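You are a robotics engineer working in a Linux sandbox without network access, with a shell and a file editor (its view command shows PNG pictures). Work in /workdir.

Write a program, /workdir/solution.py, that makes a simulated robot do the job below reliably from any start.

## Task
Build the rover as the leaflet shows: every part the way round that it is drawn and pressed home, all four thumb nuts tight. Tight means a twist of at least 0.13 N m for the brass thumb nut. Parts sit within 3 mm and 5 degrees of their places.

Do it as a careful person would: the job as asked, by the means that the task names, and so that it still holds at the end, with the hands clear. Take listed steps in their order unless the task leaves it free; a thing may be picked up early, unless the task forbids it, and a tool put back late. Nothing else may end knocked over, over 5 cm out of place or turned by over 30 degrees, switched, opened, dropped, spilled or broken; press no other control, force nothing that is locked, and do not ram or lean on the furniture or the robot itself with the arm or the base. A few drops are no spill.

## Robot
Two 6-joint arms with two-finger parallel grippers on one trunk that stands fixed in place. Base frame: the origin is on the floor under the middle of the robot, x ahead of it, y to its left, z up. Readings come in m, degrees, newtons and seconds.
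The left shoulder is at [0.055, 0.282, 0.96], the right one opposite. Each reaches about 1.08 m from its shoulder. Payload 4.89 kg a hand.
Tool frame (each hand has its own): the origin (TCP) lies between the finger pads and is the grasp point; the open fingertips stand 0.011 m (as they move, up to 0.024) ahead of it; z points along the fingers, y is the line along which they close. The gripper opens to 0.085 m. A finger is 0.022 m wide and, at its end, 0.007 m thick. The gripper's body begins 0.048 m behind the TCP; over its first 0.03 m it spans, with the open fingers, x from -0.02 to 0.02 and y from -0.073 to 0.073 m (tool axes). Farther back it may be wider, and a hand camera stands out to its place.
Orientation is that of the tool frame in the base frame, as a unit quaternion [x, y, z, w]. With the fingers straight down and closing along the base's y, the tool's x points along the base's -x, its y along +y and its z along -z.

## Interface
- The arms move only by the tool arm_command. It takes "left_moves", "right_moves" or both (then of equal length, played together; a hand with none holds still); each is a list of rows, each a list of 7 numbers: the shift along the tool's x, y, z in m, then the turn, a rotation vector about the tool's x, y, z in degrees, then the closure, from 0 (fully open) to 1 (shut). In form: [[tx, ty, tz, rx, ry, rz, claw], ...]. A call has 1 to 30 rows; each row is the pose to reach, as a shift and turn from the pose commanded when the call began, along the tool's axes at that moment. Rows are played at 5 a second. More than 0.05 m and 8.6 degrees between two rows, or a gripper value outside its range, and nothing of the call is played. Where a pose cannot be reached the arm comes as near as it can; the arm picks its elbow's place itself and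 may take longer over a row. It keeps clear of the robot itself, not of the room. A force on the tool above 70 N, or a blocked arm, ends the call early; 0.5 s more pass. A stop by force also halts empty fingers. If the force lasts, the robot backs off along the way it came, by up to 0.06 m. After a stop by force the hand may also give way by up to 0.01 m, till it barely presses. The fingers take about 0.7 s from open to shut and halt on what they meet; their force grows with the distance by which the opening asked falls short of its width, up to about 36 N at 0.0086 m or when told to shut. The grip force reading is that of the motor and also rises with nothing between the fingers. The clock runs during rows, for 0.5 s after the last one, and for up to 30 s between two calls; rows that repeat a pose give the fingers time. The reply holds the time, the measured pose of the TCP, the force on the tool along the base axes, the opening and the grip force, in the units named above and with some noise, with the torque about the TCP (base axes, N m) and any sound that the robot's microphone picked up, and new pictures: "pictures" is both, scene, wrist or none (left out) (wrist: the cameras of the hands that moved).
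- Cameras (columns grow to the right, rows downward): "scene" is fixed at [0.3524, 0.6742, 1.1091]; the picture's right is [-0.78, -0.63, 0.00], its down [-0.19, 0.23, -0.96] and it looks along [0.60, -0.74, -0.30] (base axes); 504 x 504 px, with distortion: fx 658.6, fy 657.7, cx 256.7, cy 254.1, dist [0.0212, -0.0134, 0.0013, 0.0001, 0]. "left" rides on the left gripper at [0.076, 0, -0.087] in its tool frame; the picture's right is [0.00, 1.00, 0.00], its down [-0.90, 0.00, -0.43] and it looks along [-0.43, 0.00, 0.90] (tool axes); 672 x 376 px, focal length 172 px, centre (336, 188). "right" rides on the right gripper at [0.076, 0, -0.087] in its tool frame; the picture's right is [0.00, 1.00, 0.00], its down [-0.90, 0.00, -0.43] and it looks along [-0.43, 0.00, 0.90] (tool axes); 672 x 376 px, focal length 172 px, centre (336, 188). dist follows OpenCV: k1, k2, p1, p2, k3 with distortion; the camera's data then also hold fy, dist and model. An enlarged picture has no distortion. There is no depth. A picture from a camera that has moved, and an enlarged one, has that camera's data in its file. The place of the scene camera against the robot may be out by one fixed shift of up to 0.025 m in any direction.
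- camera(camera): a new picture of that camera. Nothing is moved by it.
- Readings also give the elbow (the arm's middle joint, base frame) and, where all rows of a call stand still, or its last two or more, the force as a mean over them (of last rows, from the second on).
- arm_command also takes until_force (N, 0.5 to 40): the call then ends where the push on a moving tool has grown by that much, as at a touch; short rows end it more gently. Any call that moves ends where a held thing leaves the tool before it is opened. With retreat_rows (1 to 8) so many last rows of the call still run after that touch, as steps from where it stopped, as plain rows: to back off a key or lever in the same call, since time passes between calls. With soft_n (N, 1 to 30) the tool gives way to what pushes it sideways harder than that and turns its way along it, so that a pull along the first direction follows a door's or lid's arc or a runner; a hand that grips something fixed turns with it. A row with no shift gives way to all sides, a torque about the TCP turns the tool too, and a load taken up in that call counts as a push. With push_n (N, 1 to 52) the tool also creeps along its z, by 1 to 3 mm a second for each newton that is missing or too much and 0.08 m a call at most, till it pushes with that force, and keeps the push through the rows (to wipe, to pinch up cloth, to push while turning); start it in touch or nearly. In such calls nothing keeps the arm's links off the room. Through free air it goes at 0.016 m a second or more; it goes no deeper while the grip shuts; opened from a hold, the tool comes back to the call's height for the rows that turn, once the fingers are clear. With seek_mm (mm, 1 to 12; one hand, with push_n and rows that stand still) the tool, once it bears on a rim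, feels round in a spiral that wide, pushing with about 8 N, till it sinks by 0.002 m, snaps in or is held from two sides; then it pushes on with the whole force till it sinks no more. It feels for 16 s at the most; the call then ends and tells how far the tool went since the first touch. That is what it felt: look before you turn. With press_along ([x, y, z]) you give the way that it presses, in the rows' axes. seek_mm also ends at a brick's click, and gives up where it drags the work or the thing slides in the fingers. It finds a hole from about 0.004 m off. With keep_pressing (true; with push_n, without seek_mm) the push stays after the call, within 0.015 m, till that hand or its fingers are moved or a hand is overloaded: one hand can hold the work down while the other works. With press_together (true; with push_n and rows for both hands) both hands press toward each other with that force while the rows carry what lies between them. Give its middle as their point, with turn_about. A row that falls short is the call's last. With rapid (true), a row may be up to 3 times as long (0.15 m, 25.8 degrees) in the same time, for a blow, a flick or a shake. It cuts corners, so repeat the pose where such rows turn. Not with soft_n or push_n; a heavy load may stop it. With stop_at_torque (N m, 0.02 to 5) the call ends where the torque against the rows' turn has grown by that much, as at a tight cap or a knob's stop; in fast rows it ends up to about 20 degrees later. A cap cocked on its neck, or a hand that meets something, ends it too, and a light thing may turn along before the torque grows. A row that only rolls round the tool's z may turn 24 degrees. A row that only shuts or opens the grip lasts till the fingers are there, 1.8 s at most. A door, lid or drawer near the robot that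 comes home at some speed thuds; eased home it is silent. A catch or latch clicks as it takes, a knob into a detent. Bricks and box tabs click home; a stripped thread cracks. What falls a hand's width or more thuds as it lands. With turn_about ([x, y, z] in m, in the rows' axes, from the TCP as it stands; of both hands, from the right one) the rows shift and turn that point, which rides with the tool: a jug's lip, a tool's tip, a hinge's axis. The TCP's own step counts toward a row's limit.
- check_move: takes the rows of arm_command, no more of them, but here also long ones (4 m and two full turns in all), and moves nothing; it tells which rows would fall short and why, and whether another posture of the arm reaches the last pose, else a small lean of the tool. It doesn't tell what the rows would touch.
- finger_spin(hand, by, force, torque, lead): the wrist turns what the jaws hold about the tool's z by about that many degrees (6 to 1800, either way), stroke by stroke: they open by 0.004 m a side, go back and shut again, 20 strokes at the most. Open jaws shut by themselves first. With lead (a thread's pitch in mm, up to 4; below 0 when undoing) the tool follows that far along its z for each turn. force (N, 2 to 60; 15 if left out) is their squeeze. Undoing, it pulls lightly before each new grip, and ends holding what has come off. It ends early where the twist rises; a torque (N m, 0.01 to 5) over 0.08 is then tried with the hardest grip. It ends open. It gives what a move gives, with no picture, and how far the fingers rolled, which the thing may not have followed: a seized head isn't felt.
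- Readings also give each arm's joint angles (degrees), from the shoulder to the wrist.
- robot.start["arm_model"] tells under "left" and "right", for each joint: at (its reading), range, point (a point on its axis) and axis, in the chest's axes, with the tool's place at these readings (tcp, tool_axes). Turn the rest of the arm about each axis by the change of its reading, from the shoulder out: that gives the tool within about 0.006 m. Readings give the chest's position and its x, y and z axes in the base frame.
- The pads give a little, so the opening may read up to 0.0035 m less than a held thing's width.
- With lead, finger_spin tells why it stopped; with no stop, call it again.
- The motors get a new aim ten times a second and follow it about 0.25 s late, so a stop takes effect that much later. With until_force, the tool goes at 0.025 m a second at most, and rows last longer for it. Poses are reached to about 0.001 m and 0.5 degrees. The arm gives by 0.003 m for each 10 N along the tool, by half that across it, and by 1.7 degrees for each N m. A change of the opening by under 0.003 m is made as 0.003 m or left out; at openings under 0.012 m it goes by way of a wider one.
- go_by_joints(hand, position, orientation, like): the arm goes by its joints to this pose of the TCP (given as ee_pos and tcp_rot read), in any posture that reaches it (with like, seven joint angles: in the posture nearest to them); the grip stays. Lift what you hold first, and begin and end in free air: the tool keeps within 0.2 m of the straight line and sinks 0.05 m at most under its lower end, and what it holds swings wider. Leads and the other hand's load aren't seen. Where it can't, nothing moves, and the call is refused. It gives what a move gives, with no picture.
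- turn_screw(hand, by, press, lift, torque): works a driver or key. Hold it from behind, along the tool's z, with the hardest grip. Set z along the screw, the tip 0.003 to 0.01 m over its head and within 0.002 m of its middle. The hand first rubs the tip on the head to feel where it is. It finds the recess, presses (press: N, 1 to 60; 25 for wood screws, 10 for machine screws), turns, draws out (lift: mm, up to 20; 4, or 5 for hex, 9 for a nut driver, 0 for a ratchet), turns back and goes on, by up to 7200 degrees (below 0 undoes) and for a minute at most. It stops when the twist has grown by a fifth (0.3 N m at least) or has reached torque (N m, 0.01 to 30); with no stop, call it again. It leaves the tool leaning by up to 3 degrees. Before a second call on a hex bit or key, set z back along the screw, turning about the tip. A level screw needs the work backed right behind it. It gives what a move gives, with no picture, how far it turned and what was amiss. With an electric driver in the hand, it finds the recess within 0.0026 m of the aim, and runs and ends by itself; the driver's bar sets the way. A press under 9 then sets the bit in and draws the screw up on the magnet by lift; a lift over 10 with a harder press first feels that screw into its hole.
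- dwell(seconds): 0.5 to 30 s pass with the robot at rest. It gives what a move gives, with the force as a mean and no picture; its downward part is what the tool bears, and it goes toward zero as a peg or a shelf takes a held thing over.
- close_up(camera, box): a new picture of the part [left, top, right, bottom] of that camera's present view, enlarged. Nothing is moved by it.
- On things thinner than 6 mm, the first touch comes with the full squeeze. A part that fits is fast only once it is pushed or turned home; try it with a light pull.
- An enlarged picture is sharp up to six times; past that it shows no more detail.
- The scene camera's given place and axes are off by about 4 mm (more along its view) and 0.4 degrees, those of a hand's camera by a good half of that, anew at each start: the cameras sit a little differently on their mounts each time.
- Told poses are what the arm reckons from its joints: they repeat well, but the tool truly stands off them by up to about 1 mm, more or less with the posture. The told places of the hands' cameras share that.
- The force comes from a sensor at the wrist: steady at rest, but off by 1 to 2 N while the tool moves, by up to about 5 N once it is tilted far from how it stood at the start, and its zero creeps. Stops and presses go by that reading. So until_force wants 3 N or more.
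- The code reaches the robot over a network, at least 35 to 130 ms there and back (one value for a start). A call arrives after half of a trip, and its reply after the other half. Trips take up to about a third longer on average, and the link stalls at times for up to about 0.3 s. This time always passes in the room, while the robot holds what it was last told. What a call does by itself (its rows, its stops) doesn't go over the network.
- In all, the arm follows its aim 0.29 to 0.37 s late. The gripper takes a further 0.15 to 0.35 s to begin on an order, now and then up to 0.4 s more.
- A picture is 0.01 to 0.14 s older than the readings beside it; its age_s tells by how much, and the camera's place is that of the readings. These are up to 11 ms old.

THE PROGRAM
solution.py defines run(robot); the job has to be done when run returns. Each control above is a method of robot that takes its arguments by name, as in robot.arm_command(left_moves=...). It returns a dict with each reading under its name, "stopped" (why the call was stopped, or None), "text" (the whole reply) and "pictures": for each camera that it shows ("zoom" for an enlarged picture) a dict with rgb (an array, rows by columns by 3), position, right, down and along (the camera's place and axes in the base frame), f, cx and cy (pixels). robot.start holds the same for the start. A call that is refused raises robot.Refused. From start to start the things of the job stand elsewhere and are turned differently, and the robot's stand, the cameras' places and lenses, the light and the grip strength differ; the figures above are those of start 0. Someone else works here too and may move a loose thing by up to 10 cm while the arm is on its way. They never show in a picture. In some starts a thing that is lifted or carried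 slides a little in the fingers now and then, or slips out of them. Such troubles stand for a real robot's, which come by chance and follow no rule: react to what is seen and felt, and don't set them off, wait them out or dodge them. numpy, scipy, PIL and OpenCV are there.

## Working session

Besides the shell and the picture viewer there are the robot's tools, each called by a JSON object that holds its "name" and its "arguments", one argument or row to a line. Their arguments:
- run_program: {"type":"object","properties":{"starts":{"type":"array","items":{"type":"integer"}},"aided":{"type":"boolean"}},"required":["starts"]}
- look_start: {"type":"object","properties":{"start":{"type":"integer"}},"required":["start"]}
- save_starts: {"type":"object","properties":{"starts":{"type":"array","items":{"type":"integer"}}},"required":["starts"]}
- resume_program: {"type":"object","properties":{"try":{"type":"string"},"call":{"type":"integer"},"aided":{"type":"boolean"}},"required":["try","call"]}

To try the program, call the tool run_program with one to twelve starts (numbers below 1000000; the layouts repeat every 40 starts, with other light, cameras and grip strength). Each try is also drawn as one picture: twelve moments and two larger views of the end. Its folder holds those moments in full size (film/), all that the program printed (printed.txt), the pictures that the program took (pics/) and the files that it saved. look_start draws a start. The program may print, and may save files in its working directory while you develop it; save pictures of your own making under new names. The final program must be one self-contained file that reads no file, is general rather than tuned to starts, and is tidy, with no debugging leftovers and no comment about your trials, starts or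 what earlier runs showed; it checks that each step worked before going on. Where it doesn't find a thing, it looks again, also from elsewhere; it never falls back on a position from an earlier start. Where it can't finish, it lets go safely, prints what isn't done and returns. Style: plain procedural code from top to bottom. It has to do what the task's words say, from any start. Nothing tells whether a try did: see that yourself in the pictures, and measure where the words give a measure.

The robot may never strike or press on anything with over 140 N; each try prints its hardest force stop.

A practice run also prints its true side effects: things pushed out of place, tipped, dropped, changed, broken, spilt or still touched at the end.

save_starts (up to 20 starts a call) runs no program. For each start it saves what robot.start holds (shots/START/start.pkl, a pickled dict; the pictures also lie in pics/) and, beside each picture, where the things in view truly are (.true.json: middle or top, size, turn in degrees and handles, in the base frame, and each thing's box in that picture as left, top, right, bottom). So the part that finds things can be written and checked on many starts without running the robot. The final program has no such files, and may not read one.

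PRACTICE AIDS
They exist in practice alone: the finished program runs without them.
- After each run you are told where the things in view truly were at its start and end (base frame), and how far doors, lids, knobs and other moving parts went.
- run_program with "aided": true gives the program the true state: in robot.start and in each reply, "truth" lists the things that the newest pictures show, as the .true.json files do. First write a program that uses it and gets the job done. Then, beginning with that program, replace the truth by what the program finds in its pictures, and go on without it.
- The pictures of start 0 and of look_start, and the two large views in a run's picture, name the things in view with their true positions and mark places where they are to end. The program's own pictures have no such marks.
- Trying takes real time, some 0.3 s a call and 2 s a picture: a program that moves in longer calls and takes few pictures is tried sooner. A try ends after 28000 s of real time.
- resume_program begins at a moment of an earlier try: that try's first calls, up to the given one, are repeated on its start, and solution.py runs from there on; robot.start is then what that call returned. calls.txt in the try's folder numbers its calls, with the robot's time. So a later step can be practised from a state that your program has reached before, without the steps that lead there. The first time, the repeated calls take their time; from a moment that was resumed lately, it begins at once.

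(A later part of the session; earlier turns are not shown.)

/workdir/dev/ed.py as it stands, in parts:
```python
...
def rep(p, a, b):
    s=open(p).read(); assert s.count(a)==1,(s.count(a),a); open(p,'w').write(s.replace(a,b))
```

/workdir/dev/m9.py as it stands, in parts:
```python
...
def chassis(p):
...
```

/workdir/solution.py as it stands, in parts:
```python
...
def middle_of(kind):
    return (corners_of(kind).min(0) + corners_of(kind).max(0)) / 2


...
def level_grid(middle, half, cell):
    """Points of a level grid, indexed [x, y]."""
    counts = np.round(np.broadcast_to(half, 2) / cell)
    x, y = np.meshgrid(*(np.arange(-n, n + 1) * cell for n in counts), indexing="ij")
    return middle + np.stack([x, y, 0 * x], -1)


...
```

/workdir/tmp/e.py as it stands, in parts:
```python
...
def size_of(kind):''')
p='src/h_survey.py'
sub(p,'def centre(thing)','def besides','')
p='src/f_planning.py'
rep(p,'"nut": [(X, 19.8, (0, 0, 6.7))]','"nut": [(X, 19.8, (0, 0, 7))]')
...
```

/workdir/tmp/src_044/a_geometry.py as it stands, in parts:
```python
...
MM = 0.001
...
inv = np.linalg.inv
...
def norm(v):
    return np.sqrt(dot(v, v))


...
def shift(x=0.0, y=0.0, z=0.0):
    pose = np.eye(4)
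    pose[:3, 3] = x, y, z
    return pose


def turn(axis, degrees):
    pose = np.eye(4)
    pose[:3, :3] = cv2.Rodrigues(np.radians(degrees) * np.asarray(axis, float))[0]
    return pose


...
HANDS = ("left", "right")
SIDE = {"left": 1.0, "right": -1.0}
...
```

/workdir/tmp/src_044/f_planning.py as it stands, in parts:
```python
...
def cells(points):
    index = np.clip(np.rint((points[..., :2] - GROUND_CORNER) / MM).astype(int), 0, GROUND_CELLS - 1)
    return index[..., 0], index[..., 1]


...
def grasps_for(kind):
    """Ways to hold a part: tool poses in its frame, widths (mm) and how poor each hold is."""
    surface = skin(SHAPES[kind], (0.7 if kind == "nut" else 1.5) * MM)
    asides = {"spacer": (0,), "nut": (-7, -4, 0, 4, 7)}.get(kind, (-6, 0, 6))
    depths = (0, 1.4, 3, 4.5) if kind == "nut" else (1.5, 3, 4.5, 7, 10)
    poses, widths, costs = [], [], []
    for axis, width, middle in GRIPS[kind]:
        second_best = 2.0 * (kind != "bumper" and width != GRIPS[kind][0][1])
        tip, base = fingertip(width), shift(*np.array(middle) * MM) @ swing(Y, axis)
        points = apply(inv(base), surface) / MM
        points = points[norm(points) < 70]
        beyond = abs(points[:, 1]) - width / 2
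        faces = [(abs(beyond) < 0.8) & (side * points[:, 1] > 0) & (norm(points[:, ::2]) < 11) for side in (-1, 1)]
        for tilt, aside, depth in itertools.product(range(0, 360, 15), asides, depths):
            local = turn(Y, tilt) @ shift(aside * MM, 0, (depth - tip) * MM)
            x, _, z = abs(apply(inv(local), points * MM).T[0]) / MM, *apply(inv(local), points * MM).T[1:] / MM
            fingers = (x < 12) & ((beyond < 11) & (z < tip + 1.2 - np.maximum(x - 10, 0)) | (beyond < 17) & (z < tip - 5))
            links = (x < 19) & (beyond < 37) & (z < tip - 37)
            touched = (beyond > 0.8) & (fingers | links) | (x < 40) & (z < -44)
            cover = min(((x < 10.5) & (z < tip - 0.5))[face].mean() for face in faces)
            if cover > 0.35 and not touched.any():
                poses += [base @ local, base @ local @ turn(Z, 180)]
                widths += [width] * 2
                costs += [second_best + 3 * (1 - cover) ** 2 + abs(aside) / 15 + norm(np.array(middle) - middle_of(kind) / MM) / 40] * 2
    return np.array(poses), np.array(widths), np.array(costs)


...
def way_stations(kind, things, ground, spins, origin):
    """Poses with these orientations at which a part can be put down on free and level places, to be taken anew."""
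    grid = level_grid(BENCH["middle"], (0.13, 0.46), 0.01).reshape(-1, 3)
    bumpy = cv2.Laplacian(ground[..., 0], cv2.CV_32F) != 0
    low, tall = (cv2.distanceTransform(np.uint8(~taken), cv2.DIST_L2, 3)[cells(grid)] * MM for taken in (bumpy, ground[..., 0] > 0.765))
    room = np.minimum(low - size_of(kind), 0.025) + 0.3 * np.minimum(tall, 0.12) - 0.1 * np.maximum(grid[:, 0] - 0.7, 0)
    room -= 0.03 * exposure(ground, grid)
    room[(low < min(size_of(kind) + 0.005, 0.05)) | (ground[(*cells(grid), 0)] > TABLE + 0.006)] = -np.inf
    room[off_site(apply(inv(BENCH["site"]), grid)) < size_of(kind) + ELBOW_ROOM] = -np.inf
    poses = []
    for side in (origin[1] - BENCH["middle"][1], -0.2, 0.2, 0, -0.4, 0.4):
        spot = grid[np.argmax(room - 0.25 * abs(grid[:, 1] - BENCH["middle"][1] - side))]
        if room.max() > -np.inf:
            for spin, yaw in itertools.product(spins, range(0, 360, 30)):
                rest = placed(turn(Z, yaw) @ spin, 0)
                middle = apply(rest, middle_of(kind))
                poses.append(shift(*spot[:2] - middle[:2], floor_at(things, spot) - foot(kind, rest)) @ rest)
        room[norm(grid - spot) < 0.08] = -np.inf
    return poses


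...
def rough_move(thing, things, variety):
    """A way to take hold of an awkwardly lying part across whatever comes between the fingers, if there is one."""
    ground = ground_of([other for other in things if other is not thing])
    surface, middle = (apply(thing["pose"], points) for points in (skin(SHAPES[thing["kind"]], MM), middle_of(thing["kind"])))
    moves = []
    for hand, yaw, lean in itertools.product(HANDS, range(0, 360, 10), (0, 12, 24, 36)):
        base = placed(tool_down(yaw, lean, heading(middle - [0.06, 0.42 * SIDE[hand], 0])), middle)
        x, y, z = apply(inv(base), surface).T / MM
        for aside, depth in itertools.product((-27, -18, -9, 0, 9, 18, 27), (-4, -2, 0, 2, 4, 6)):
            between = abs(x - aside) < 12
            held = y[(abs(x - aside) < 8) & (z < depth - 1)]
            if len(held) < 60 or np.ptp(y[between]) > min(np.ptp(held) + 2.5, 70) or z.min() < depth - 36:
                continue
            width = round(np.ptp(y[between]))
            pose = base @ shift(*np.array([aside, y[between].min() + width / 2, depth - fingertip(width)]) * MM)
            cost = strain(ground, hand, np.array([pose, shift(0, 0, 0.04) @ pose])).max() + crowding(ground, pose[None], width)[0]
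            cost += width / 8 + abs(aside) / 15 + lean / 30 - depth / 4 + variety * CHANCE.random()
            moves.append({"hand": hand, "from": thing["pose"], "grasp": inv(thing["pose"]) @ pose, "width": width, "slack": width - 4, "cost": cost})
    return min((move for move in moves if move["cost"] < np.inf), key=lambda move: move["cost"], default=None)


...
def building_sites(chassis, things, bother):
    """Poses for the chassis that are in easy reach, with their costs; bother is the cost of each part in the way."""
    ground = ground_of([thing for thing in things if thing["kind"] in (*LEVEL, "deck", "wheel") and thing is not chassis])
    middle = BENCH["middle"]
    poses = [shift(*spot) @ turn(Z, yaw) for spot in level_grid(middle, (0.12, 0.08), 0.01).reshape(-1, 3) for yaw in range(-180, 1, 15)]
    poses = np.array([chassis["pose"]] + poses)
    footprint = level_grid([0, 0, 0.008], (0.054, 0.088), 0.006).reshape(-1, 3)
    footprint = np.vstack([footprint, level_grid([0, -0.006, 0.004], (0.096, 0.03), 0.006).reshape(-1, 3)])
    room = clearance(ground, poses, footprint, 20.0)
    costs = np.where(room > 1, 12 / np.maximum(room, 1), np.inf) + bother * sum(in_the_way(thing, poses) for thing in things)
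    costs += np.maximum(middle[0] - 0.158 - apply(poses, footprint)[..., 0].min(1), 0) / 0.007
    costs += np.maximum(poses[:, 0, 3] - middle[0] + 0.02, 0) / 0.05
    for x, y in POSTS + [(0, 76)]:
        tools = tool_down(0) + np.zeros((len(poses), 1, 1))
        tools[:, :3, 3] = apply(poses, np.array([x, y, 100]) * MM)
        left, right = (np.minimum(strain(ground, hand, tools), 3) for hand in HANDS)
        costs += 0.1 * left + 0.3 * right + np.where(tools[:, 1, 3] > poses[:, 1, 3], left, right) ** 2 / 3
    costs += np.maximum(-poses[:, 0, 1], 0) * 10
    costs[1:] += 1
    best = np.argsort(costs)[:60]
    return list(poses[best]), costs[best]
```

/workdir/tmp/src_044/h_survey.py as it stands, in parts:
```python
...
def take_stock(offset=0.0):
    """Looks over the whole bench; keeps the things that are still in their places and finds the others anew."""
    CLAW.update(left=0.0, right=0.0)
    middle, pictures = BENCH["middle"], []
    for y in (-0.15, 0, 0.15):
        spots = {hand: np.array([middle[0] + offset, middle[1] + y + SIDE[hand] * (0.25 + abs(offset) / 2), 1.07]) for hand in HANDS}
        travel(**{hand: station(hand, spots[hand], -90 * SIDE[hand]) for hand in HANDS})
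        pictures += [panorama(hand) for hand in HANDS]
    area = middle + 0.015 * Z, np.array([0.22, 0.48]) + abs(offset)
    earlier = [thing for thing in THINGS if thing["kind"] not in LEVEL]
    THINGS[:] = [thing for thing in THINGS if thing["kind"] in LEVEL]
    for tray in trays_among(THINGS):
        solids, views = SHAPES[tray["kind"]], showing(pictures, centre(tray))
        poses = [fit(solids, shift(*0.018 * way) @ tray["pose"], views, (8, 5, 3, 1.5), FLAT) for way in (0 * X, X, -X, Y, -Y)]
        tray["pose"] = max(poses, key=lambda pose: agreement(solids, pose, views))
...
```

```bash
cd /workdir && python - <<'EOF'
import sys; sys.path.insert(0,'dev')
from ed import rep
P='src/f_planning.py'
rep(P,'''                costs += [second_best + 3 * (1 - cover) ** 2 + abs(aside) / 15 + norm(np.array(middle) - middle_of(kind) / MM) / 40] * 2
''','''                off_centre = abs(aside) / 15 + norm(np.array(middle) - middle_of(kind) / MM) / 40
                costs += [second_best + 3 * (1 - cover) ** 2 + off_centre] * 2
''')
rep(P,'''    bumpy = cv2.Laplacian(ground[..., 0], cv2.CV_32F) != 0
    low, tall = (cv2.distanceTransform(np.uint8(~taken), cv2.DIST_L2, 3)[cells(grid)] * MM for taken in (bumpy, ground[..., 0] > 0.765))
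''','''    bumpy, high = cv2.Laplacian(ground[..., 0], cv2.CV_32F) != 0, ground[..., 0] > 0.765
    low, tall = (cv2.distanceTransform(np.uint8(~taken), cv2.DIST_L2, 3)[cells(grid)] * MM for taken in (bumpy, high))
''')
rep(P,'''            moves.append({"hand": hand, "from": thing["pose"], "grasp": inv(thing["pose"]) @ pose, "width": width, "slack": width - 4, "cost": cost})
''','''            grasp = inv(thing["pose"]) @ pose
            moves.append({"hand": hand, "from": thing["pose"], "grasp": grasp, "width": width, "slack": width - 4, "cost": cost})
''')
rep(P,'''    poses = [shift(*spot) @ turn(Z, yaw) for spot in level_grid(middle, (0.12, 0.08), 0.01).reshape(-1, 3) for yaw in range(-180, 1, 15)]
    poses = np.array([chassis["pose"]] + poses)
''','''    spots = level_grid(middle, (0.12, 0.08), 0.01).reshape(-1, 3)
    poses = np.array([chassis["pose"]] + [shift(*spot) @ turn(Z, yaw) for spot in spots for yaw in range(-180, 1, 15)])
''')
rep('src/h_survey.py','''        spots = {hand: np.array([middle[0] + offset, middle[1] + y + SIDE[hand] * (0.25 + abs(offset) / 2), 1.07]) for hand in HANDS}
''','''        apart = 0.25 + abs(offset) / 2
        spots = {hand: np.array([middle[0] + offset, middle[1] + y + SIDE[hand] * apart, 1.07]) for hand in HANDS}
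''')
EOF
head -5 src/a_geometry.py; python dev/build.py final && python -c "import solution" && rm -rf tmp/src_045 && cp -r src tmp/src_045 && cp solution.py tmp/solution_045_final.py
```

```text
import functools
import itertools
import re

import cv2
```

```bash
cd /workdir && python - <<'EOF'
p='src/a_geometry.py'
s=open(p).read()
s='''"""Builds the rover kit.

The parts are found by fitting their shapes to the hand cameras' pictures. Each one is picked up, looked at in the
fingers, felt into its seat and made fast; after a mishap the bench is looked over and the step is done again.
"""

'''+s
open(p,'w').write(s)
EOF
python dev/build.py final && python -c "import solution" && rm -rf tmp/src_045 __pycache__ && cp -r src tmp/src_045 && cp solution.py tmp/solution_045_final.py; head -12 solution.py
```

```text
"""Builds the rover kit.

The parts are found by fitting their shapes to the hand cameras' pictures. Each one is picked up, looked at in the
fingers, felt into its seat and made fast; after a mishap the bench is looked over and the step is done again.
"""

import functools
import itertools
import re

import cv2
import numpy as np
```

{"name": "run_program", "arguments": {
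  "starts": [74,77,78,119,91,81,83,87,93,99,103,110]
}}

```text
start 74: the program ran to its end; ended at 1536 s after 1065 calls; force stops 0; side effects: none; picture: runs/045_start74/film.png
truly, at the start (base frame, m): rover chassis middle [0.649, 0.04, 0.767], turned -95.0 degrees; orange nine volt battery middle [0.543, 0.36, 0.753], turned -89.0 degrees; white spacer middle [0.758, 0.173, 0.754], turned -2.0 degrees; white spacer middle [0.541, 0.401, 0.759], turned 148.0 degrees; white spacer middle [0.604, 0.367, 0.759], turned -52.0 degrees; white spacer middle [0.49, 0.372, 0.759], turned 84.0 degrees; teal deck middle [0.712, 0.314, 0.764], turned 12.0 degrees; red-ended gear motor middle [0.529, 0.242, 0.756], turned -89.0 degrees; rover wheel middle [0.543, 0.283, 0.773], turned -91.0 degrees; blue-ended gear motor middle [0.592, -0.159, 0.756], turned -98.0 degrees; rover wheel middle [0.557, -0.208, 0.773], turned -92.0 degrees; red bumper middle [0.633, -0.09, 0.747], turned 15.0 degrees; brass thumb nut middle [0.716, -0.131, 0.751], turned -70.0 degrees; brass thumb nut middle [0.667, -0.216, 0.75], turned -62.0 degrees; brass thumb nut middle [0.718, -0.248, 0.75], turned 65.0 degrees; brass thumb nut middle [0.75, -0.304, 0.75], turned 171.0 degrees
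truly, at the end (base frame, m): rover chassis middle [0.602, 0.037, 0.767], turned 42.0 degrees; orange nine volt battery middle [0.585, 0.056, 0.765], turned -139.0 degrees; white spacer middle [0.657, 0.03, 0.771], turned 31.0 degrees; white spacer middle [0.58, 0.119, 0.771], turned 99.0 degrees; white spacer middle [0.602, -0.019, 0.771], turned -94.0 degrees; white spacer middle [0.525, 0.07, 0.771], turned -23.0 degrees; teal deck middle [0.597, 0.044, 0.792], turned 42.0 degrees; red-ended gear motor middle [0.554, 0.029, 0.768], turned 42.0 degrees; rover wheel middle [0.642, 0.08, 0.769], turned -43.0 degrees; blue-ended gear motor middle [0.616, 0.084, 0.768], turned 42.0 degrees; rover wheel middle [0.555, 0.003, 0.769], turned -47.0 degrees; red bumper middle [0.653, -0.02, 0.767], turned -138.0 degrees; brass thumb nut middle [0.658, 0.03, 0.793], turned 117.0 degrees; brass thumb nut middle [0.579, 0.118, 0.793], turned -95.0 degrees; brass thumb nut middle [0.524, 0.069, 0.793], turned 51.0 degrees; brass thumb nut middle [0.602, -0.019, 0.793], turned 92.0 degrees
Mishap: the battery slipped in the fingers
Mishap: the battery is not where it was
Mishap: the bumper rests on the rim of its socket
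Mishap: the blue motor slipped in the fingers
Mishap: the spacer slipped in the fingers
Mishap: the nut slipped in the fingers
Mishap: the nut is not where it was
Mishap: the nut is not where it was
Mishap: the nut is not where it was
Mishap: the nut slipped in the fingers
The rover is built.

start 77: the program ran to its end; ended at 1212 s after 658 calls; force stops 0; side effects: none; picture: runs/045_start77/film.png
truly, at the start (base frame, m): rover chassis middle [0.822, 0.081, 0.767], turned 118.0 degrees; orange nine volt battery middle [0.715, 0.383, 0.753], turned -133.0 degrees; white spacer middle [0.703, 0.43, 0.759], turned 64.0 degrees; white spacer middle [0.634, 0.412, 0.754], turned 123.0 degrees; white spacer middle [0.635, 0.271, 0.754], turned 64.0 degrees; white spacer middle [0.754, 0.437, 0.759], turned -69.0 degrees; teal deck middle [0.87, 0.339, 0.764], turned -5.0 degrees; red-ended gear motor middle [0.713, 0.265, 0.756], turned -95.0 degrees; rover wheel middle [0.718, 0.321, 0.773], turned -97.0 degrees; blue-ended gear motor middle [0.754, -0.105, 0.756], turned -84.0 degrees; rover wheel middle [0.707, -0.158, 0.773], turned -89.0 degrees; red bumper middle [0.669, -0.045, 0.747], turned -178.0 degrees; brass thumb nut middle [0.644, 0.012, 0.745], turned -11.0 degrees; brass thumb nut middle [0.912, -0.155, 0.751], turned -132.0 degrees; brass thumb nut middle [0.671, -0.255, 0.75], turned 139.0 degrees; brass thumb nut middle [0.744, -0.212, 0.75], turned 121.0 degrees
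truly, at the end (base frame, m): rover chassis middle [0.762, 0.058, 0.767], turned 29.0 degrees; orange nine volt battery middle [0.75, 0.08, 0.765], turned 29.0 degrees; white spacer middle [0.694, 0.106, 0.771], turned -14.0 degrees; white spacer middle [0.758, 0.142, 0.771], turned 52.0 degrees; white spacer middle [0.75, 0.003, 0.771], turned 37.0 degrees; white spacer middle [0.816, 0.039, 0.771], turned -138.0 degrees; teal deck middle [0.759, 0.065, 0.792], turned 29.0 degrees; red-ended gear motor middle [0.714, 0.06, 0.768], turned 29.0 degrees; rover wheel middle [0.81, 0.091, 0.769], turned -56.0 degrees; blue-ended gear motor middle [0.786, 0.1, 0.768], turned 29.0 degrees; rover wheel middle [0.709, 0.035, 0.769], turned -60.0 degrees; red bumper middle [0.799, -0.009, 0.767], turned -151.0 degrees; brass thumb nut middle [0.75, 0.003, 0.793], turned -109.0 degrees; brass thumb nut middle [0.758, 0.142, 0.793], turned 171.0 degrees; brass thumb nut middle [0.815, 0.039, 0.793], turned 116.0 degrees; brass thumb nut middle [0.693, 0.106, 0.793], turned -24.0 degrees
Mishap: the red motor is not where it was
The rover is built.

start 78: the program ran to its end; ended at 1140 s after 642 calls; force stops 0; side effects: none; picture: runs/045_start78/film.png
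truly, at the start (base frame, m): rover chassis middle [0.761, 0.036, 0.767], turned 143.0 degrees; orange nine volt battery middle [0.733, 0.358, 0.753], turned 55.0 degrees; white spacer middle [0.634, 0.366, 0.754], turned -69.0 degrees; white spacer middle [0.843, 0.411, 0.754], turned 45.0 degrees; white spacer middle [0.78, 0.258, 0.759], turned -92.0 degrees; white spacer middle [0.75, 0.308, 0.759], turned -82.0 degrees; teal deck middle [0.882, 0.266, 0.764], turned 3.0 degrees; red-ended gear motor middle [0.711, 0.201, 0.756], turned -92.0 degrees; rover wheel middle [0.713, 0.257, 0.773], turned -93.0 degrees; blue-ended gear motor middle [0.648, -0.096, 0.751], turned 99.0 degrees; rover wheel middle [0.707, -0.208, 0.773], turned -90.0 degrees; red bumper middle [0.79, -0.185, 0.756], turned -90.0 degrees; brass thumb nut middle [0.862, -0.077, 0.745], turned -56.0 degrees; brass thumb nut middle [0.873, -0.215, 0.75], turned -66.0 degrees; brass thumb nut middle [0.847, -0.286, 0.75], turned 131.0 degrees; brass thumb nut middle [0.768, -0.353, 0.745], turned 97.0 degrees
truly, at the end (base frame, m): rover chassis middle [0.74, 0.0, 0.767], turned 87.0 degrees; orange nine volt battery middle [0.713, 0.001, 0.765], turned 87.0 degrees; white spacer middle [0.662, -0.033, 0.771], turned -94.0 degrees; white spacer middle [0.78, -0.039, 0.771], turned -35.0 degrees; white spacer middle [0.784, 0.034, 0.771], turned -108.0 degrees; white spacer middle [0.666, 0.041, 0.771], turned -87.0 degrees; teal deck middle [0.732, 0.0, 0.792], turned 87.0 degrees; red-ended gear motor middle [0.712, -0.04, 0.768], turned 87.0 degrees; rover wheel middle [0.737, 0.058, 0.769], turned 0.0 degrees; blue-ended gear motor middle [0.716, 0.042, 0.768], turned 87.0 degrees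; rover wheel middle [0.731, -0.058, 0.769], turned 21.0 degrees; red bumper middle [0.816, -0.005, 0.767], turned -93.0 degrees; brass thumb nut middle [0.666, 0.041, 0.793], turned -94.0 degrees; brass thumb nut middle [0.784, 0.034, 0.793], turned -161.0 degrees; brass thumb nut middle [0.662, -0.033, 0.793], turned 46.0 degrees; brass thumb nut middle [0.78, -0.04, 0.793], turned 121.0 degrees
Mishap: the nut is not where it was
The rover is built.

start 119: the program ran to its end; ended at 1309 s after 787 calls; force stops 0; side effects: none; picture: runs/045_start119/film.png
truly, at the start (base frame, m): rover chassis middle [0.831, 0.089, 0.767], turned 111.0 degrees; orange nine volt battery middle [0.773, 0.411, 0.753], turned 166.0 degrees; white spacer middle [0.756, 0.363, 0.759], turned 79.0 degrees; white spacer middle [0.817, 0.246, 0.759], turned -158.0 degrees; white spacer middle [0.864, 0.46, 0.754], turned -77.0 degrees; white spacer middle [0.985, 0.315, 0.754], turned -10.0 degrees; teal deck middle [0.907, 0.348, 0.764], turned 0.0 degrees; red-ended gear motor middle [0.757, 0.262, 0.756], turned -90.0 degrees; rover wheel middle [0.757, 0.318, 0.773], turned -92.0 degrees; blue-ended gear motor middle [0.753, -0.031, 0.751], turned -113.0 degrees; rover wheel middle [0.757, -0.158, 0.773], turned -87.0 degrees; red bumper middle [0.779, -0.11, 0.752], turned -13.0 degrees; brass thumb nut middle [0.946, -0.048, 0.745], turned -28.0 degrees; brass thumb nut middle [0.687, 0.009, 0.745], turned 120.0 degrees; brass thumb nut middle [0.84, -0.203, 0.75], turned 92.0 degrees; brass thumb nut middle [0.853, -0.26, 0.75], turned 24.0 degrees
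truly, at the end (base frame, m): rover chassis middle [0.786, 0.108, 0.767], turned -1.0 degrees; orange nine volt battery middle [0.787, 0.134, 0.765], turned 0.0 degrees; white spacer middle [0.749, 0.067, 0.771], turned 35.0 degrees; white spacer middle [0.823, 0.066, 0.771], turned 133.0 degrees; white spacer middle [0.825, 0.184, 0.771], turned 160.0 degrees; white spacer middle [0.751, 0.185, 0.771], turned -89.0 degrees; teal deck middle [0.787, 0.117, 0.792], turned -1.0 degrees; red-ended gear motor middle [0.746, 0.135, 0.768], turned -1.0 degrees; rover wheel middle [0.844, 0.113, 0.769], turned 87.0 degrees; blue-ended gear motor middle [0.828, 0.134, 0.768], turned -1.0 degrees; rover wheel middle [0.729, 0.116, 0.769], turned 89.0 degrees; red bumper middle [0.785, 0.033, 0.767], turned -1.0 degrees; brass thumb nut middle [0.825, 0.184, 0.793], turned -111.0 degrees; brass thumb nut middle [0.751, 0.185, 0.793], turned 76.0 degrees; brass thumb nut middle [0.749, 0.067, 0.793], turned 26.0 degrees; brass thumb nut middle [0.822, 0.066, 0.793], turned -147.0 degrees
Mishap: the nut is not where it was
Mishap: the nut is not where it was
Mishap: the nut is not where it was
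Mishap: the nut is not where it was
The rover is built.

start 91: the program ran to its end; ended at 1029 s after 866 calls; force stops 0; side effects: none; picture: runs/045_start91/film.png
truly, at the start (base frame, m): rover chassis middle [0.82, 0.087, 0.767], turned -46.0 degrees; orange nine volt battery middle [0.817, 0.354, 0.753], turned 168.0 degrees; white spacer middle [0.766, 0.243, 0.759], turned -30.0 degrees; white spacer middle [0.785, 0.271, 0.759], turned 23.0 degrees; white spacer middle [0.637, 0.281, 0.754], turned 177.0 degrees; white spacer middle [0.797, 0.219, 0.754], turned -66.0 degrees; teal deck middle [0.935, 0.408, 0.759], turned -102.0 degrees; red-ended gear motor middle [0.707, 0.262, 0.756], turned -90.0 degrees; rover wheel middle [0.707, 0.318, 0.773], turned -88.0 degrees; blue-ended gear motor middle [0.732, -0.114, 0.756], turned -92.0 degrees; rover wheel middle [0.73, -0.17, 0.773], turned -92.0 degrees; red bumper middle [0.813, -0.15, 0.756], turned -92.0 degrees; brass thumb nut middle [0.889, -0.099, 0.751], turned 57.0 degrees; brass thumb nut middle [0.906, -0.174, 0.75], turned -72.0 degrees; brass thumb nut middle [0.882, -0.237, 0.75], turned 169.0 degrees; brass thumb nut middle [0.821, -0.272, 0.75], turned -152.0 degrees
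truly, at the end (base frame, m): rover chassis middle [0.754, 0.025, 0.767], turned 173.0 degrees; orange nine volt battery middle [0.751, 0.0, 0.765], turned 173.0 degrees; white spacer middle [0.797, 0.062, 0.771], turned -91.0 degrees; white spacer middle [0.794, 0.064, 0.827], turned -142.0 degrees; white spacer middle [0.797, 0.062, 0.799], turned 161.0 degrees; white spacer middle [0.723, 0.072, 0.771], turned -73.0 degrees; teal deck middle [0.935, 0.408, 0.759], turned -102.0 degrees; red-ended gear motor middle [0.792, -0.006, 0.768], turned 172.0 degrees; rover wheel middle [0.696, 0.027, 0.769], turned 84.0 degrees; blue-ended gear motor middle [0.71, 0.005, 0.768], turned 172.0 degrees; rover wheel middle [0.811, 0.012, 0.769], turned 86.0 degrees; red bumper middle [0.764, 0.101, 0.767], turned 172.0 degrees; brass thumb nut middle [0.889, -0.099, 0.751], turned 57.0 degrees; brass thumb nut middle [0.906, -0.174, 0.75], turned -72.0 degrees; brass thumb nut middle [0.882, -0.237, 0.75], turned 169.0 degrees; brass thumb nut middle [0.821, -0.272, 0.75], turned -152.0 degrees
Mishap: the spacer is not home
Mishap: the spacer is not home
Mishap: the spacer did not go in
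Mishap: the spacer was not found
Mishap: the spacer is not home
Mishap: the spacer was not found
Mishap: the spacer was not found
Mishap: the spacer was not found
Mishap: the spacer was not found
Mishap: the spacer was not found
Mishap: the spacer was not found
Mishap: the spacer was not found
Mishap: the spacer was not found
Stopped, as it went wrong 10 times. Not built in: spacer, deck, nut, board, sensor, lamp

start 81: the program ran to its end; ended at 1269 s after 646 calls; force stops 0; side effects: none; picture: runs/045_start81/film.png
truly, at the start (base frame, m): rover chassis middle [0.805, 0.08, 0.767], turned -90.0 degrees; orange nine volt battery middle [0.695, 0.376, 0.753], turned -128.0 degrees; white spacer middle [0.867, 0.433, 0.759], turned 177.0 degrees; white spacer middle [0.746, 0.278, 0.759], turned -155.0 degrees; white spacer middle [0.832, 0.456, 0.754], turned -135.0 degrees; white spacer middle [0.782, 0.345, 0.759], turned -20.0 degrees; teal deck middle [0.863, 0.246, 0.759], turned 175.0 degrees; red-ended gear motor middle [0.682, 0.262, 0.756], turned -118.0 degrees; rover wheel middle [0.707, 0.318, 0.773], turned -92.0 degrees; blue-ended gear motor middle [0.673, 0.05, 0.751], turned 147.0 degrees; rover wheel middle [0.707, -0.158, 0.773], turned -89.0 degrees; red bumper middle [0.697, -0.091, 0.752], turned -5.0 degrees; brass thumb nut middle [0.831, -0.145, 0.75], turned -166.0 degrees; brass thumb nut middle [0.858, -0.042, 0.745], turned -169.0 degrees; brass thumb nut middle [0.742, -0.301, 0.745], turned -33.0 degrees; brass thumb nut middle [0.609, -0.263, 0.745], turned 103.0 degrees
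truly, at the end (base frame, m): rover chassis middle [0.729, 0.037, 0.767], turned 179.0 degrees; orange nine volt battery middle [0.728, 0.012, 0.765], turned 179.0 degrees; white spacer middle [0.692, 0.08, 0.771], turned 160.0 degrees; white spacer middle [0.691, -0.038, 0.771], turned 112.0 degrees; white spacer middle [0.765, -0.039, 0.771], turned 131.0 degrees; white spacer middle [0.767, 0.078, 0.771], turned -150.0 degrees; teal deck middle [0.729, 0.029, 0.792], turned 179.0 degrees; red-ended gear motor middle [0.769, 0.011, 0.768], turned 179.0 degrees; rover wheel middle [0.786, 0.03, 0.769], turned 82.0 degrees; blue-ended gear motor middle [0.687, 0.012, 0.768], turned 179.0 degrees; rover wheel middle [0.67, 0.033, 0.769], turned -91.0 degrees; red bumper middle [0.73, 0.113, 0.767], turned -1.0 degrees; brass thumb nut middle [0.69, -0.038, 0.793], turned 57.0 degrees; brass thumb nut middle [0.766, 0.079, 0.793], turned 134.0 degrees; brass thumb nut middle [0.692, 0.08, 0.793], turned 28.0 degrees; brass thumb nut middle [0.764, -0.039, 0.793], turned 140.0 degrees
The rover is built.

start 83: the program ran to its end; ended at 1151 s after 614 calls; force stops 0; side effects: none; picture: runs/045_start83/film.png
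truly, at the start (base frame, m): rover chassis middle [0.777, 0.023, 0.767], turned -77.0 degrees; orange nine volt battery middle [0.763, 0.377, 0.753], turned -78.0 degrees; white spacer middle [0.821, 0.27, 0.759], turned 125.0 degrees; white spacer middle [0.985, 0.243, 0.754], turned 73.0 degrees; white spacer middle [0.925, 0.253, 0.759], turned -139.0 degrees; white spacer middle [0.738, 0.434, 0.759], turned -96.0 degrees; teal deck middle [0.905, 0.356, 0.764], turned 1.0 degrees; red-ended gear motor middle [0.756, 0.268, 0.756], turned -89.0 degrees; rover wheel middle [0.755, 0.324, 0.773], turned -91.0 degrees; blue-ended gear motor middle [0.757, -0.102, 0.756], turned -90.0 degrees; rover wheel middle [0.757, -0.158, 0.773], turned -89.0 degrees; red bumper middle [0.84, -0.135, 0.756], turned -90.0 degrees; brass thumb nut middle [0.919, -0.121, 0.75], turned 126.0 degrees; brass thumb nut middle [0.887, -0.154, 0.75], turned -90.0 degrees; brass thumb nut middle [0.887, -0.206, 0.75], turned -90.0 degrees; brass thumb nut middle [0.857, -0.299, 0.748], turned 176.0 degrees
truly, at the end (base frame, m): rover chassis middle [0.787, 0.028, 0.767], turned 176.0 degrees; orange nine volt battery middle [0.785, 0.001, 0.765], turned 176.0 degrees; white spacer middle [0.744, -0.046, 0.771], turned 33.0 degrees; white spacer middle [0.818, -0.051, 0.771], turned -5.0 degrees; white spacer middle [0.827, 0.068, 0.771], turned -113.0 degrees; white spacer middle [0.752, 0.072, 0.771], turned -121.0 degrees; teal deck middle [0.787, 0.019, 0.792], turned 176.0 degrees; red-ended gear motor middle [0.826, -0.001, 0.768], turned 176.0 degrees; rover wheel middle [0.729, 0.026, 0.769], turned -100.0 degrees; blue-ended gear motor middle [0.744, 0.005, 0.768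], turned 176.0 degrees; rover wheel middle [0.844, 0.018, 0.769], turned -97.0 degrees; red bumper middle [0.792, 0.104, 0.767], turned 176.0 degrees; brass thumb nut middle [0.745, -0.045, 0.793], turned 12.0 degrees; brass thumb nut middle [0.753, 0.072, 0.793], turned -156.0 degrees; brass thumb nut middle [0.827, 0.067, 0.793], turned -81.0 degrees; brass thumb nut middle [0.819, -0.05, 0.793], turned -80.0 degrees
The rover is built.

start 87: the program ran to its end; ended at 1472 s after 861 calls; force stops 0; side effects: none; picture: runs/045_start87/film.png
truly, at the start (base frame, m): rover chassis middle [0.88, 0.059, 0.767], turned 122.0 degrees; orange nine volt battery middle [0.777, 0.342, 0.753], turned 24.0 degrees; white spacer middle [0.736, 0.228, 0.754], turned -150.0 degrees; white spacer middle [0.859, 0.313, 0.759], turned 52.0 degrees; white spacer middle [1.033, 0.188, 0.754], turned -170.0 degrees; white spacer middle [1.033, 0.226, 0.754], turned 163.0 degrees; teal deck middle [0.957, 0.298, 0.764], turned 0.0 degrees; red-ended gear motor middle [0.807, 0.212, 0.756], turned -90.0 degrees; rover wheel middle [0.807, 0.268, 0.773], turned -93.0 degrees; blue-ended gear motor middle [0.882, -0.103, 0.751], turned -80.0 degrees; rover wheel middle [0.807, -0.208, 0.773], turned -88.0 degrees; red bumper middle [0.89, -0.185, 0.756], turned -90.0 degrees; brass thumb nut middle [0.738, -0.041, 0.745], turned 81.0 degrees; brass thumb nut middle [0.937, -0.204, 0.75], turned -90.0 degrees; brass thumb nut middle [0.885, -0.351, 0.745], turned -91.0 degrees; brass thumb nut middle [0.868, -0.287, 0.75], turned 2.0 degrees
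truly, at the end (base frame, m): rover chassis middle [0.83, 0.064, 0.767], turned 178.0 degrees; orange nine volt battery middle [0.83, 0.037, 0.765], turned 178.0 degrees; white spacer middle [0.795, 0.107, 0.771], turned -142.0 degrees; white spacer middle [0.869, 0.104, 0.771], turned -52.0 degrees; white spacer middle [0.865, -0.014, 0.771], turned 106.0 degrees; white spacer middle [0.791, -0.011, 0.771], turned 100.0 degrees; teal deck middle [0.831, 0.056, 0.792], turned 178.0 degrees; red-ended gear motor middle [0.87, 0.036, 0.768], turned 178.0 degrees; rover wheel middle [0.772, 0.06, 0.769], turned -95.0 degrees; blue-ended gear motor middle [0.789, 0.039, 0.768], turned 178.0 degrees; rover wheel middle [0.888, 0.056, 0.769], turned -95.0 degrees; red bumper middle [0.833, 0.14, 0.767], turned 178.0 degrees; brass thumb nut middle [0.795, 0.107, 0.793], turned -26.0 degrees; brass thumb nut middle [0.869, 0.104, 0.793], turned -158.0 degrees; brass thumb nut middle [0.791, -0.011, 0.793], turned -111.0 degrees; brass thumb nut middle [0.865, -0.013, 0.793], turned -7.0 degrees
Mishap: the chassis slipped in the fingers
Mishap: the blue motor slipped in the fingers
Mishap: the blue motor is not where it was
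Mishap: the blue motor slipped in the fingers
The rover is built.

start 93: the program ran to its end; ended at 770 s after 621 calls; force stops 1, the hardest at 70 N; side effects: none; picture: runs/045_start93/film.png
truly, at the start (base frame, m): rover chassis middle [0.797, 0.109, 0.767], turned -21.0 degrees; orange nine volt battery middle [0.765, 0.437, 0.753], turned -12.0 degrees; white spacer middle [0.685, 0.335, 0.754], turned -95.0 degrees; white spacer middle [0.958, 0.262, 0.759], turned 141.0 degrees; white spacer middle [0.922, 0.289, 0.759], turned 57.0 degrees; white spacer middle [0.825, 0.422, 0.759], turned -26.0 degrees; teal deck middle [0.945, 0.396, 0.763], turned -74.0 degrees; red-ended gear motor middle [0.752, 0.286, 0.756], turned -92.0 degrees; rover wheel middle [0.755, 0.342, 0.773], turned -92.0 degrees; blue-ended gear motor middle [0.714, -0.03, 0.751], turned 93.0 degrees; rover wheel middle [0.757, -0.158, 0.773], turned -89.0 degrees; red bumper middle [0.84, -0.135, 0.756], turned -90.0 degrees; brass thumb nut middle [0.658, -0.092, 0.745], turned -38.0 degrees; brass thumb nut middle [0.897, -0.178, 0.75], turned -6.0 degrees; brass thumb nut middle [0.87, -0.241, 0.75], turned 156.0 degrees; brass thumb nut middle [0.963, -0.299, 0.748], turned -12.0 degrees
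truly, at the end (base frame, m): rover chassis middle [0.779, 0.101, 0.767], turned 0.0 degrees; orange nine volt battery middle [0.779, 0.127, 0.765], turned 0.0 degrees; white spacer middle [0.685, 0.335, 0.754], turned -95.0 degrees; white spacer middle [0.958, 0.262, 0.759], turned 141.0 degrees; white spacer middle [0.922, 0.289, 0.759], turned 57.0 degrees; white spacer middle [0.825, 0.422, 0.759], turned -26.0 degrees; teal deck middle [0.945, 0.396, 0.763], turned -74.0 degrees; red-ended gear motor middle [0.752, 0.286, 0.756], turned -92.0 degrees; rover wheel middle [0.755, 0.342, 0.773], turned -90.0 degrees; blue-ended gear motor middle [0.714, -0.03, 0.751], turned 93.0 degrees; rover wheel middle [0.757, -0.158, 0.773], turned -89.0 degrees; red bumper middle [0.777, 0.024, 0.773], turned -180.0 degrees; brass thumb nut middle [0.658, -0.092, 0.745], turned -38.0 degrees; brass thumb nut middle [0.897, -0.178, 0.75], turned -6.0 degrees; brass thumb nut middle [0.87, -0.241, 0.75], turned 156.0 degrees; brass thumb nut middle [0.963, -0.299, 0.748], turned -12.0 degrees
Mishap: the chassis slipped in the fingers
Mishap: the bumper slipped in the fingers
Mishap: the bumper rests on the rim of its socket
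Mishap: the bumper cannot be brought to its seat from where it lay
Mishap: the bumper rests on the rim of its socket
Mishap: the bumper rests on the rim of its socket
Mishap: the bumper rests on the rim of its socket
Mishap: the bumper rests on the rim of its socket
Mishap: the bumper slipped in the fingers
Mishap: the bumper rests on the rim of its socket
Mishap: the bumper rests on the rim of its socket
Stopped, as it went wrong 10 times. Not built in: bumper, red motor, blue motor, wheel, spacer, deck, nut, board, sensor, lamp

start 99: the program ran to its end; ended at 1361 s after 784 calls; force stops 0; side effects: none; picture: runs/045_start99/film.png
truly, at the start (base frame, m): rover chassis middle [0.891, 0.059, 0.767], turned 81.0 degrees; orange nine volt battery middle [0.757, 0.395, 0.753], turned -90.0 degrees; white spacer middle [0.857, 0.462, 0.754], turned -22.0 degrees; white spacer middle [0.987, 0.355, 0.754], turned 135.0 degrees; white spacer middle [0.684, 0.421, 0.754], turned 5.0 degrees; white spacer middle [0.821, 0.461, 0.754], turned 134.0 degrees; teal deck middle [0.907, 0.348, 0.764], turned 0.0 degrees; red-ended gear motor middle [0.757, 0.262, 0.756], turned -90.0 degrees; rover wheel middle [0.757, 0.318, 0.773], turned -92.0 degrees; blue-ended gear motor middle [0.735, 0.054, 0.751], turned 27.0 degrees; rover wheel middle [0.757, -0.158, 0.773], turned -89.0 degrees; red bumper middle [0.901, -0.043, 0.747], turned -180.0 degrees; brass thumb nut middle [0.693, -0.014, 0.745], turned 21.0 degrees; brass thumb nut middle [0.93, -0.176, 0.75], turned 111.0 degrees; brass thumb nut middle [0.713, -0.246, 0.75], turned 57.0 degrees; brass thumb nut middle [0.946, -0.253, 0.75], turned -22.0 degrees
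truly, at the end (base frame, m): rover chassis middle [0.8, 0.069, 0.767], turned -2.0 degrees; orange nine volt battery middle [0.801, 0.095, 0.765], turned -2.0 degrees; white spacer middle [0.839, 0.144, 0.771], turned -121.0 degrees; white spacer middle [0.835, 0.026, 0.771], turned 111.0 degrees; white spacer middle [0.762, 0.028, 0.771], turned -29.0 degrees; white spacer middle [0.766, 0.146, 0.771], turned 35.0 degrees; teal deck middle [0.8, 0.077, 0.792], turned -2.0 degrees; red-ended gear motor middle [0.76, 0.096, 0.768], turned -2.0 degrees; rover wheel middle [0.858, 0.073, 0.769], turned -92.0 degrees; blue-ended gear motor middle [0.842, 0.093, 0.768], turned -2.0 degrees; rover wheel middle [0.742, 0.077, 0.769], turned -82.0 degrees; red bumper middle [0.797, -0.007, 0.767], turned 178.0 degrees; brass thumb nut middle [0.765, 0.146, 0.793], turned 14.0 degrees; brass thumb nut middle [0.835, 0.026, 0.793], turned 0.0 degrees; brass thumb nut middle [0.839, 0.144, 0.793], turned 4.0 degrees; brass thumb nut middle [0.761, 0.028, 0.793], turned -83.0 degrees
Mishap: the blue motor is not where it was
Mishap: the wheel slipped in the fingers
Mishap: the rover is not where it was
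The rover is built.

start 103: the program ran to its end; ended at 1104 s after 603 calls; force stops 0; side effects: none; picture: runs/045_start103/film.png
truly, at the start (base frame, m): rover chassis middle [0.789, 0.08, 0.767], turned -97.0 degrees; orange nine volt battery middle [0.676, 0.403, 0.753], turned -91.0 degrees; white spacer middle [0.671, 0.446, 0.759], turned 100.0 degrees; white spacer middle [0.704, 0.436, 0.759], turned -36.0 degrees; white spacer middle [0.76, 0.401, 0.759], turned 10.0 degrees; white spacer middle [0.585, 0.233, 0.754], turned -125.0 degrees; teal deck middle [0.868, 0.375, 0.762], turned 101.0 degrees; red-ended gear motor middle [0.674, 0.27, 0.756], turned -91.0 degrees; rover wheel middle [0.675, 0.326, 0.773], turned -91.0 degrees; blue-ended gear motor middle [0.605, -0.022, 0.751], turned 90.0 degrees; rover wheel middle [0.657, -0.158, 0.773], turned -91.0 degrees; red bumper middle [0.74, -0.135, 0.756], turned -90.0 degrees; brass thumb nut middle [0.794, -0.129, 0.75], turned 83.0 degrees; brass thumb nut middle [0.62, 0.031, 0.745], turned 55.0 degrees; brass thumb nut middle [0.912, -0.206, 0.745], turned 0.0 degrees; brass thumb nut middle [0.584, -0.226, 0.745], turned 90.0 degrees
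truly, at the end (base frame, m): rover chassis middle [0.698, 0.111, 0.767], turned 13.0 degrees; orange nine volt battery middle [0.693, 0.136, 0.765], turned 13.0 degrees; white spacer middle [0.645, 0.177, 0.771], turned 15.0 degrees; white spacer middle [0.744, 0.078, 0.771], turned -31.0 degrees; white spacer middle [0.672, 0.061, 0.771], turned -46.0 degrees; white spacer middle [0.717, 0.194, 0.771], turned 159.0 degrees; teal deck middle [0.697, 0.118, 0.792], turned 13.0 degrees; red-ended gear motor middle [0.652, 0.127, 0.768], turned 13.0 degrees; rover wheel middle [0.753, 0.13, 0.769], turned 100.0 degrees; blue-ended gear motor middle [0.732, 0.145, 0.768], turned 13.0 degrees; rover wheel middle [0.64, 0.103, 0.769], turned 96.0 degrees; red bumper middle [0.715, 0.037, 0.767], turned -167.0 degrees; brass thumb nut middle [0.744, 0.078, 0.793], turned -29.0 degrees; brass thumb nut middle [0.672, 0.061, 0.793], turned -44.0 degrees; brass thumb nut middle [0.645, 0.176, 0.793], turned -3.0 degrees; brass thumb nut middle [0.717, 0.193, 0.793], turned 47.0 degrees
The rover is built.

start 110: the program ran to its end; ended at 1214 s after 661 calls; force stops 0; side effects: none; picture: runs/045_start110/film.png
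truly, at the start (base frame, m): rover chassis middle [0.896, 0.042, 0.767], turned -71.0 degrees; orange nine volt battery middle [0.807, 0.438, 0.753], turned 154.0 degrees; white spacer middle [0.853, 0.422, 0.759], turned -67.0 degrees; white spacer middle [0.853, 0.256, 0.759], turned -162.0 degrees; white spacer middle [0.743, 0.336, 0.759], turned 14.0 degrees; white spacer middle [0.872, 0.351, 0.759], turned 133.0 degrees; teal deck middle [0.955, 0.261, 0.759], turned -19.0 degrees; red-ended gear motor middle [0.959, 0.428, 0.756], turned 112.0 degrees; rover wheel middle [0.791, 0.338, 0.773], turned -91.0 degrees; blue-ended gear motor middle [0.812, -0.107, 0.756], turned -89.0 degrees; rover wheel middle [0.812, -0.163, 0.773], turned -84.0 degrees; red bumper middle [0.871, -0.166, 0.752], turned -94.0 degrees; brass thumb nut middle [1.024, -0.047, 0.745], turned 7.0 degrees; brass thumb nut middle [0.761, 0.059, 0.745], turned 163.0 degrees; brass thumb nut middle [0.771, -0.28, 0.75], turned 61.0 degrees; brass thumb nut middle [0.906, -0.22, 0.75], turned -11.0 degrees
truly, at the end (base frame, m): rover chassis middle [0.824, 0.033, 0.767], turned -3.0 degrees; orange nine volt battery middle [0.825, 0.059, 0.765], turned -3.0 degrees; white spacer middle [0.858, -0.011, 0.771], turned -131.0 degrees; white spacer middle [0.785, -0.007, 0.771], turned 100.0 degrees; white spacer middle [0.865, 0.106, 0.771], turned -93.0 degrees; white spacer middle [0.791, 0.111, 0.771], turned 5.0 degrees; teal deck middle [0.825, 0.04, 0.792], turned -3.0 degrees; red-ended gear motor middle [0.784, 0.061, 0.768], turned -3.0 degrees; rover wheel middle [0.766, 0.042, 0.769], turned 90.0 degrees; blue-ended gear motor middle [0.866, 0.056, 0.768], turned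 -3.0 degrees; rover wheel middle [0.882, 0.036, 0.769], turned 170.0 degrees; red bumper middle [0.82, -0.043, 0.767], turned 177.0 degrees; brass thumb nut middle [0.785, -0.007, 0.793], turned -155.0 degrees; brass thumb nut middle [0.865, 0.107, 0.793], turned 43.0 degrees; brass thumb nut middle [0.791, 0.11, 0.793], turned 36.0 degrees; brass thumb nut middle [0.858, -0.011, 0.793], turned -77.0 degrees
The rover is built.
```

```bash
cd /workdir; ls runs/045_start91 runs/045_start91/pics | head -30; ls runs/045_start91/pics | wc -l; sed -n 1,12p runs/045_start91/calls.txt; cat dev/wrap.py
```

```text
runs/045_start91:
calls.txt
film
film.png
pics
printed.txt
solution.py

runs/045_start91/pics:
000_left.json
000_left.png
000_right.json
000_right.png
000_scene.json
000_scene.png
002_zoom.json
002_zoom.png
003_zoom.json
003_zoom.png
005_zoom.json
005_zoom.png
008_zoom.json
008_zoom.png
010_zoom.json
010_zoom.png
014_zoom.json
014_zoom.png
017_zoom.json
017_zoom.png
019_zoom.json
1050
1 1.7 s arm_command
2 1.8 s close_up
3 1.8 s close_up
4 4.4 s arm_command
5 4.4 s close_up
6 7.0 s arm_command
7 7.0 s close_up
8 11.2 s arm_command
9 11.2 s close_up
10 14.2 s arm_command
11 17.0 s arm_command
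12 17.0 s close_up


# ================= development only
import time, pickle, base64, traceback, warnings
warnings.filterwarnings('ignore',message='Gimbal')
np.set_printoptions(suppress=True,precision=2,linewidth=200)
DEV={'calls':CALLS0,'pics':[],'keep':[],'log':open('log.txt','w'),'t0':time.time()}
def ps(T): return '%s %s'%(np.round(T[:3,3]*1e3,1),np.round(Rotation.from_matrix(T[:3,:3]).as_euler('ZXY',degrees=True),1))
def hand_change(g,pose,load):
    a=inv(g)@pose; return placed(a@inv(load['expected']),(a-load['expected'])[:3,3])
def note(*a):
    print('%4.0f c%d'%(NOW.get('t',0),DEV['calls']),*a,file=DEV['log'],flush=True)
def keep(tag,kind,pictures,pose,**kw):
    small=[{**{k:v for k,v in p.items() if k not in('rgb','blockers')},'jpg':cv2.imencode('.png',np.clip(p['rgb'],0,255).astype(np.uint8))[1],'open':round(opening(p['hand']))} for p in pictures]
    with open('keep.pkl','ab') as f: pickle.dump(dict(tag=tag,kind=kind,pictures=small,pose=pose,call=DEV['calls'],built=list(BUILT),things=[dict(t) for t in THINGS],held={h:dict(v) if v else None for h,v in HELD.items()},corr=dict(CORRECTION),**kw),f)
def mark(name,**kw):
    if RESYNC:
        for h in HANDS:
            if norm((tool(h)-PARKING[h])[:3,3])>0.03 and name!='trouble': ask('go_by_joints',hand=h,position=list(NOW[h+'_ee_pos']),orientation=list(NOW[h+'_tcp_rot']),like=list(NOW[h+'_joint angles']))
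    state=dict(things=THINGS,built=BUILT,claw=CLAW,held=HELD,gains=GAINS,white=WHITE,corr=CORRECTION,extra=kw,bench=BENCH,lost=NOW.get('lost between'))
    pickle.dump(state,open('state_%d.pkl'%DEV['calls'],'wb')); note('=== MARK',name,'cpu %.0f real %.0f'%(time.process_time(),time.time()-DEV['t0']))
class Spy:
    def __init__(s,r): s.r=r; s.start=r.start; s.Refused=r.Refused
    def __getattr__(s,n):
        def call(**k):
            try: o=getattr(s.r,n)(**k)
            except Exception as e: note('REFUSED',n,e); raise
            DEV['calls']+=1
            if n not in('close_up','check_move','camera'):
                hs=[h for h in HANDS if h+'_moves' in k or k.get('hand')==h]
                extra=[l for l in o['text'].split('\n') if l and not l.startswith(('t:','left_','right_','chest','left joints','right joints'))]
                if n=='go_by_joints': return o
                if extra or o['stopped'] or n!='arm_command' or len(k)>len(hs)+1+('rapid' in k)+('turn_about' in k):
                    print('%4.0f c%d   >'%(o['t'],DEV['calls']),n[:6].replace('arm_co',''),{a:(len(b) if 'moves' in a else np.round(b,2).tolist() if a=='press_along' else b) for a,b in k.items() if a not in('pictures','turn_about','press_along')},*['F%s T%s o%.1f'%(o[h+'_wrist_force'],o[h+'_torque'],o[h+'_opening']*1e3) for h in hs],re.sub(r'; the commanded pose[^|]*| \((left|right) hand\)|: the (force on the tool changed by as much as was|torque grew by the amount) asked','',' | '.join(extra)),file=DEV['log'],flush=True)
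            return o
        return call
real_run=run
real_persist=persist
def persist(step,*a):
    if step is get_bearings and THINGS or step is place_chassis and (BUILT or rover().get('placed')): return
    real_persist(step,*a)
    if step is place_chassis: rover()['placed']=True
    mark(a[0].split()[0] if a else step.__name__)
def run(robot):
    extra={}
    if STATE:
        s=pickle.loads(base64.b64decode(STATE)); THINGS[:]=s['things']; CLAW.update(s['claw']); HELD.update(s['held']); GAINS.update(s['gains']); WHITE.update(s.get('white',{})); CORRECTION.update(s['corr']); extra=s['extra']; BENCH.update(s['bench'])
        if s['lost'] is not None: NOW['lost between']=s['lost']
        for k,t in s['built']: add_to_rover(k,t)
    try:
        if 'experiment' in globals():
            NOW.update(robot.start,robot=Spy(robot),leaflet=ground_of(of_kind('leaflet'))); experiment(**extra)
        else: real_run(Spy(robot))
    except Exception:
        note(traceback.format_exc()); print(traceback.format_exc()[-300:])
    note('END cpu %.0f real %.0f'%(time.process_time(),time.time()-DEV['t0']))
```

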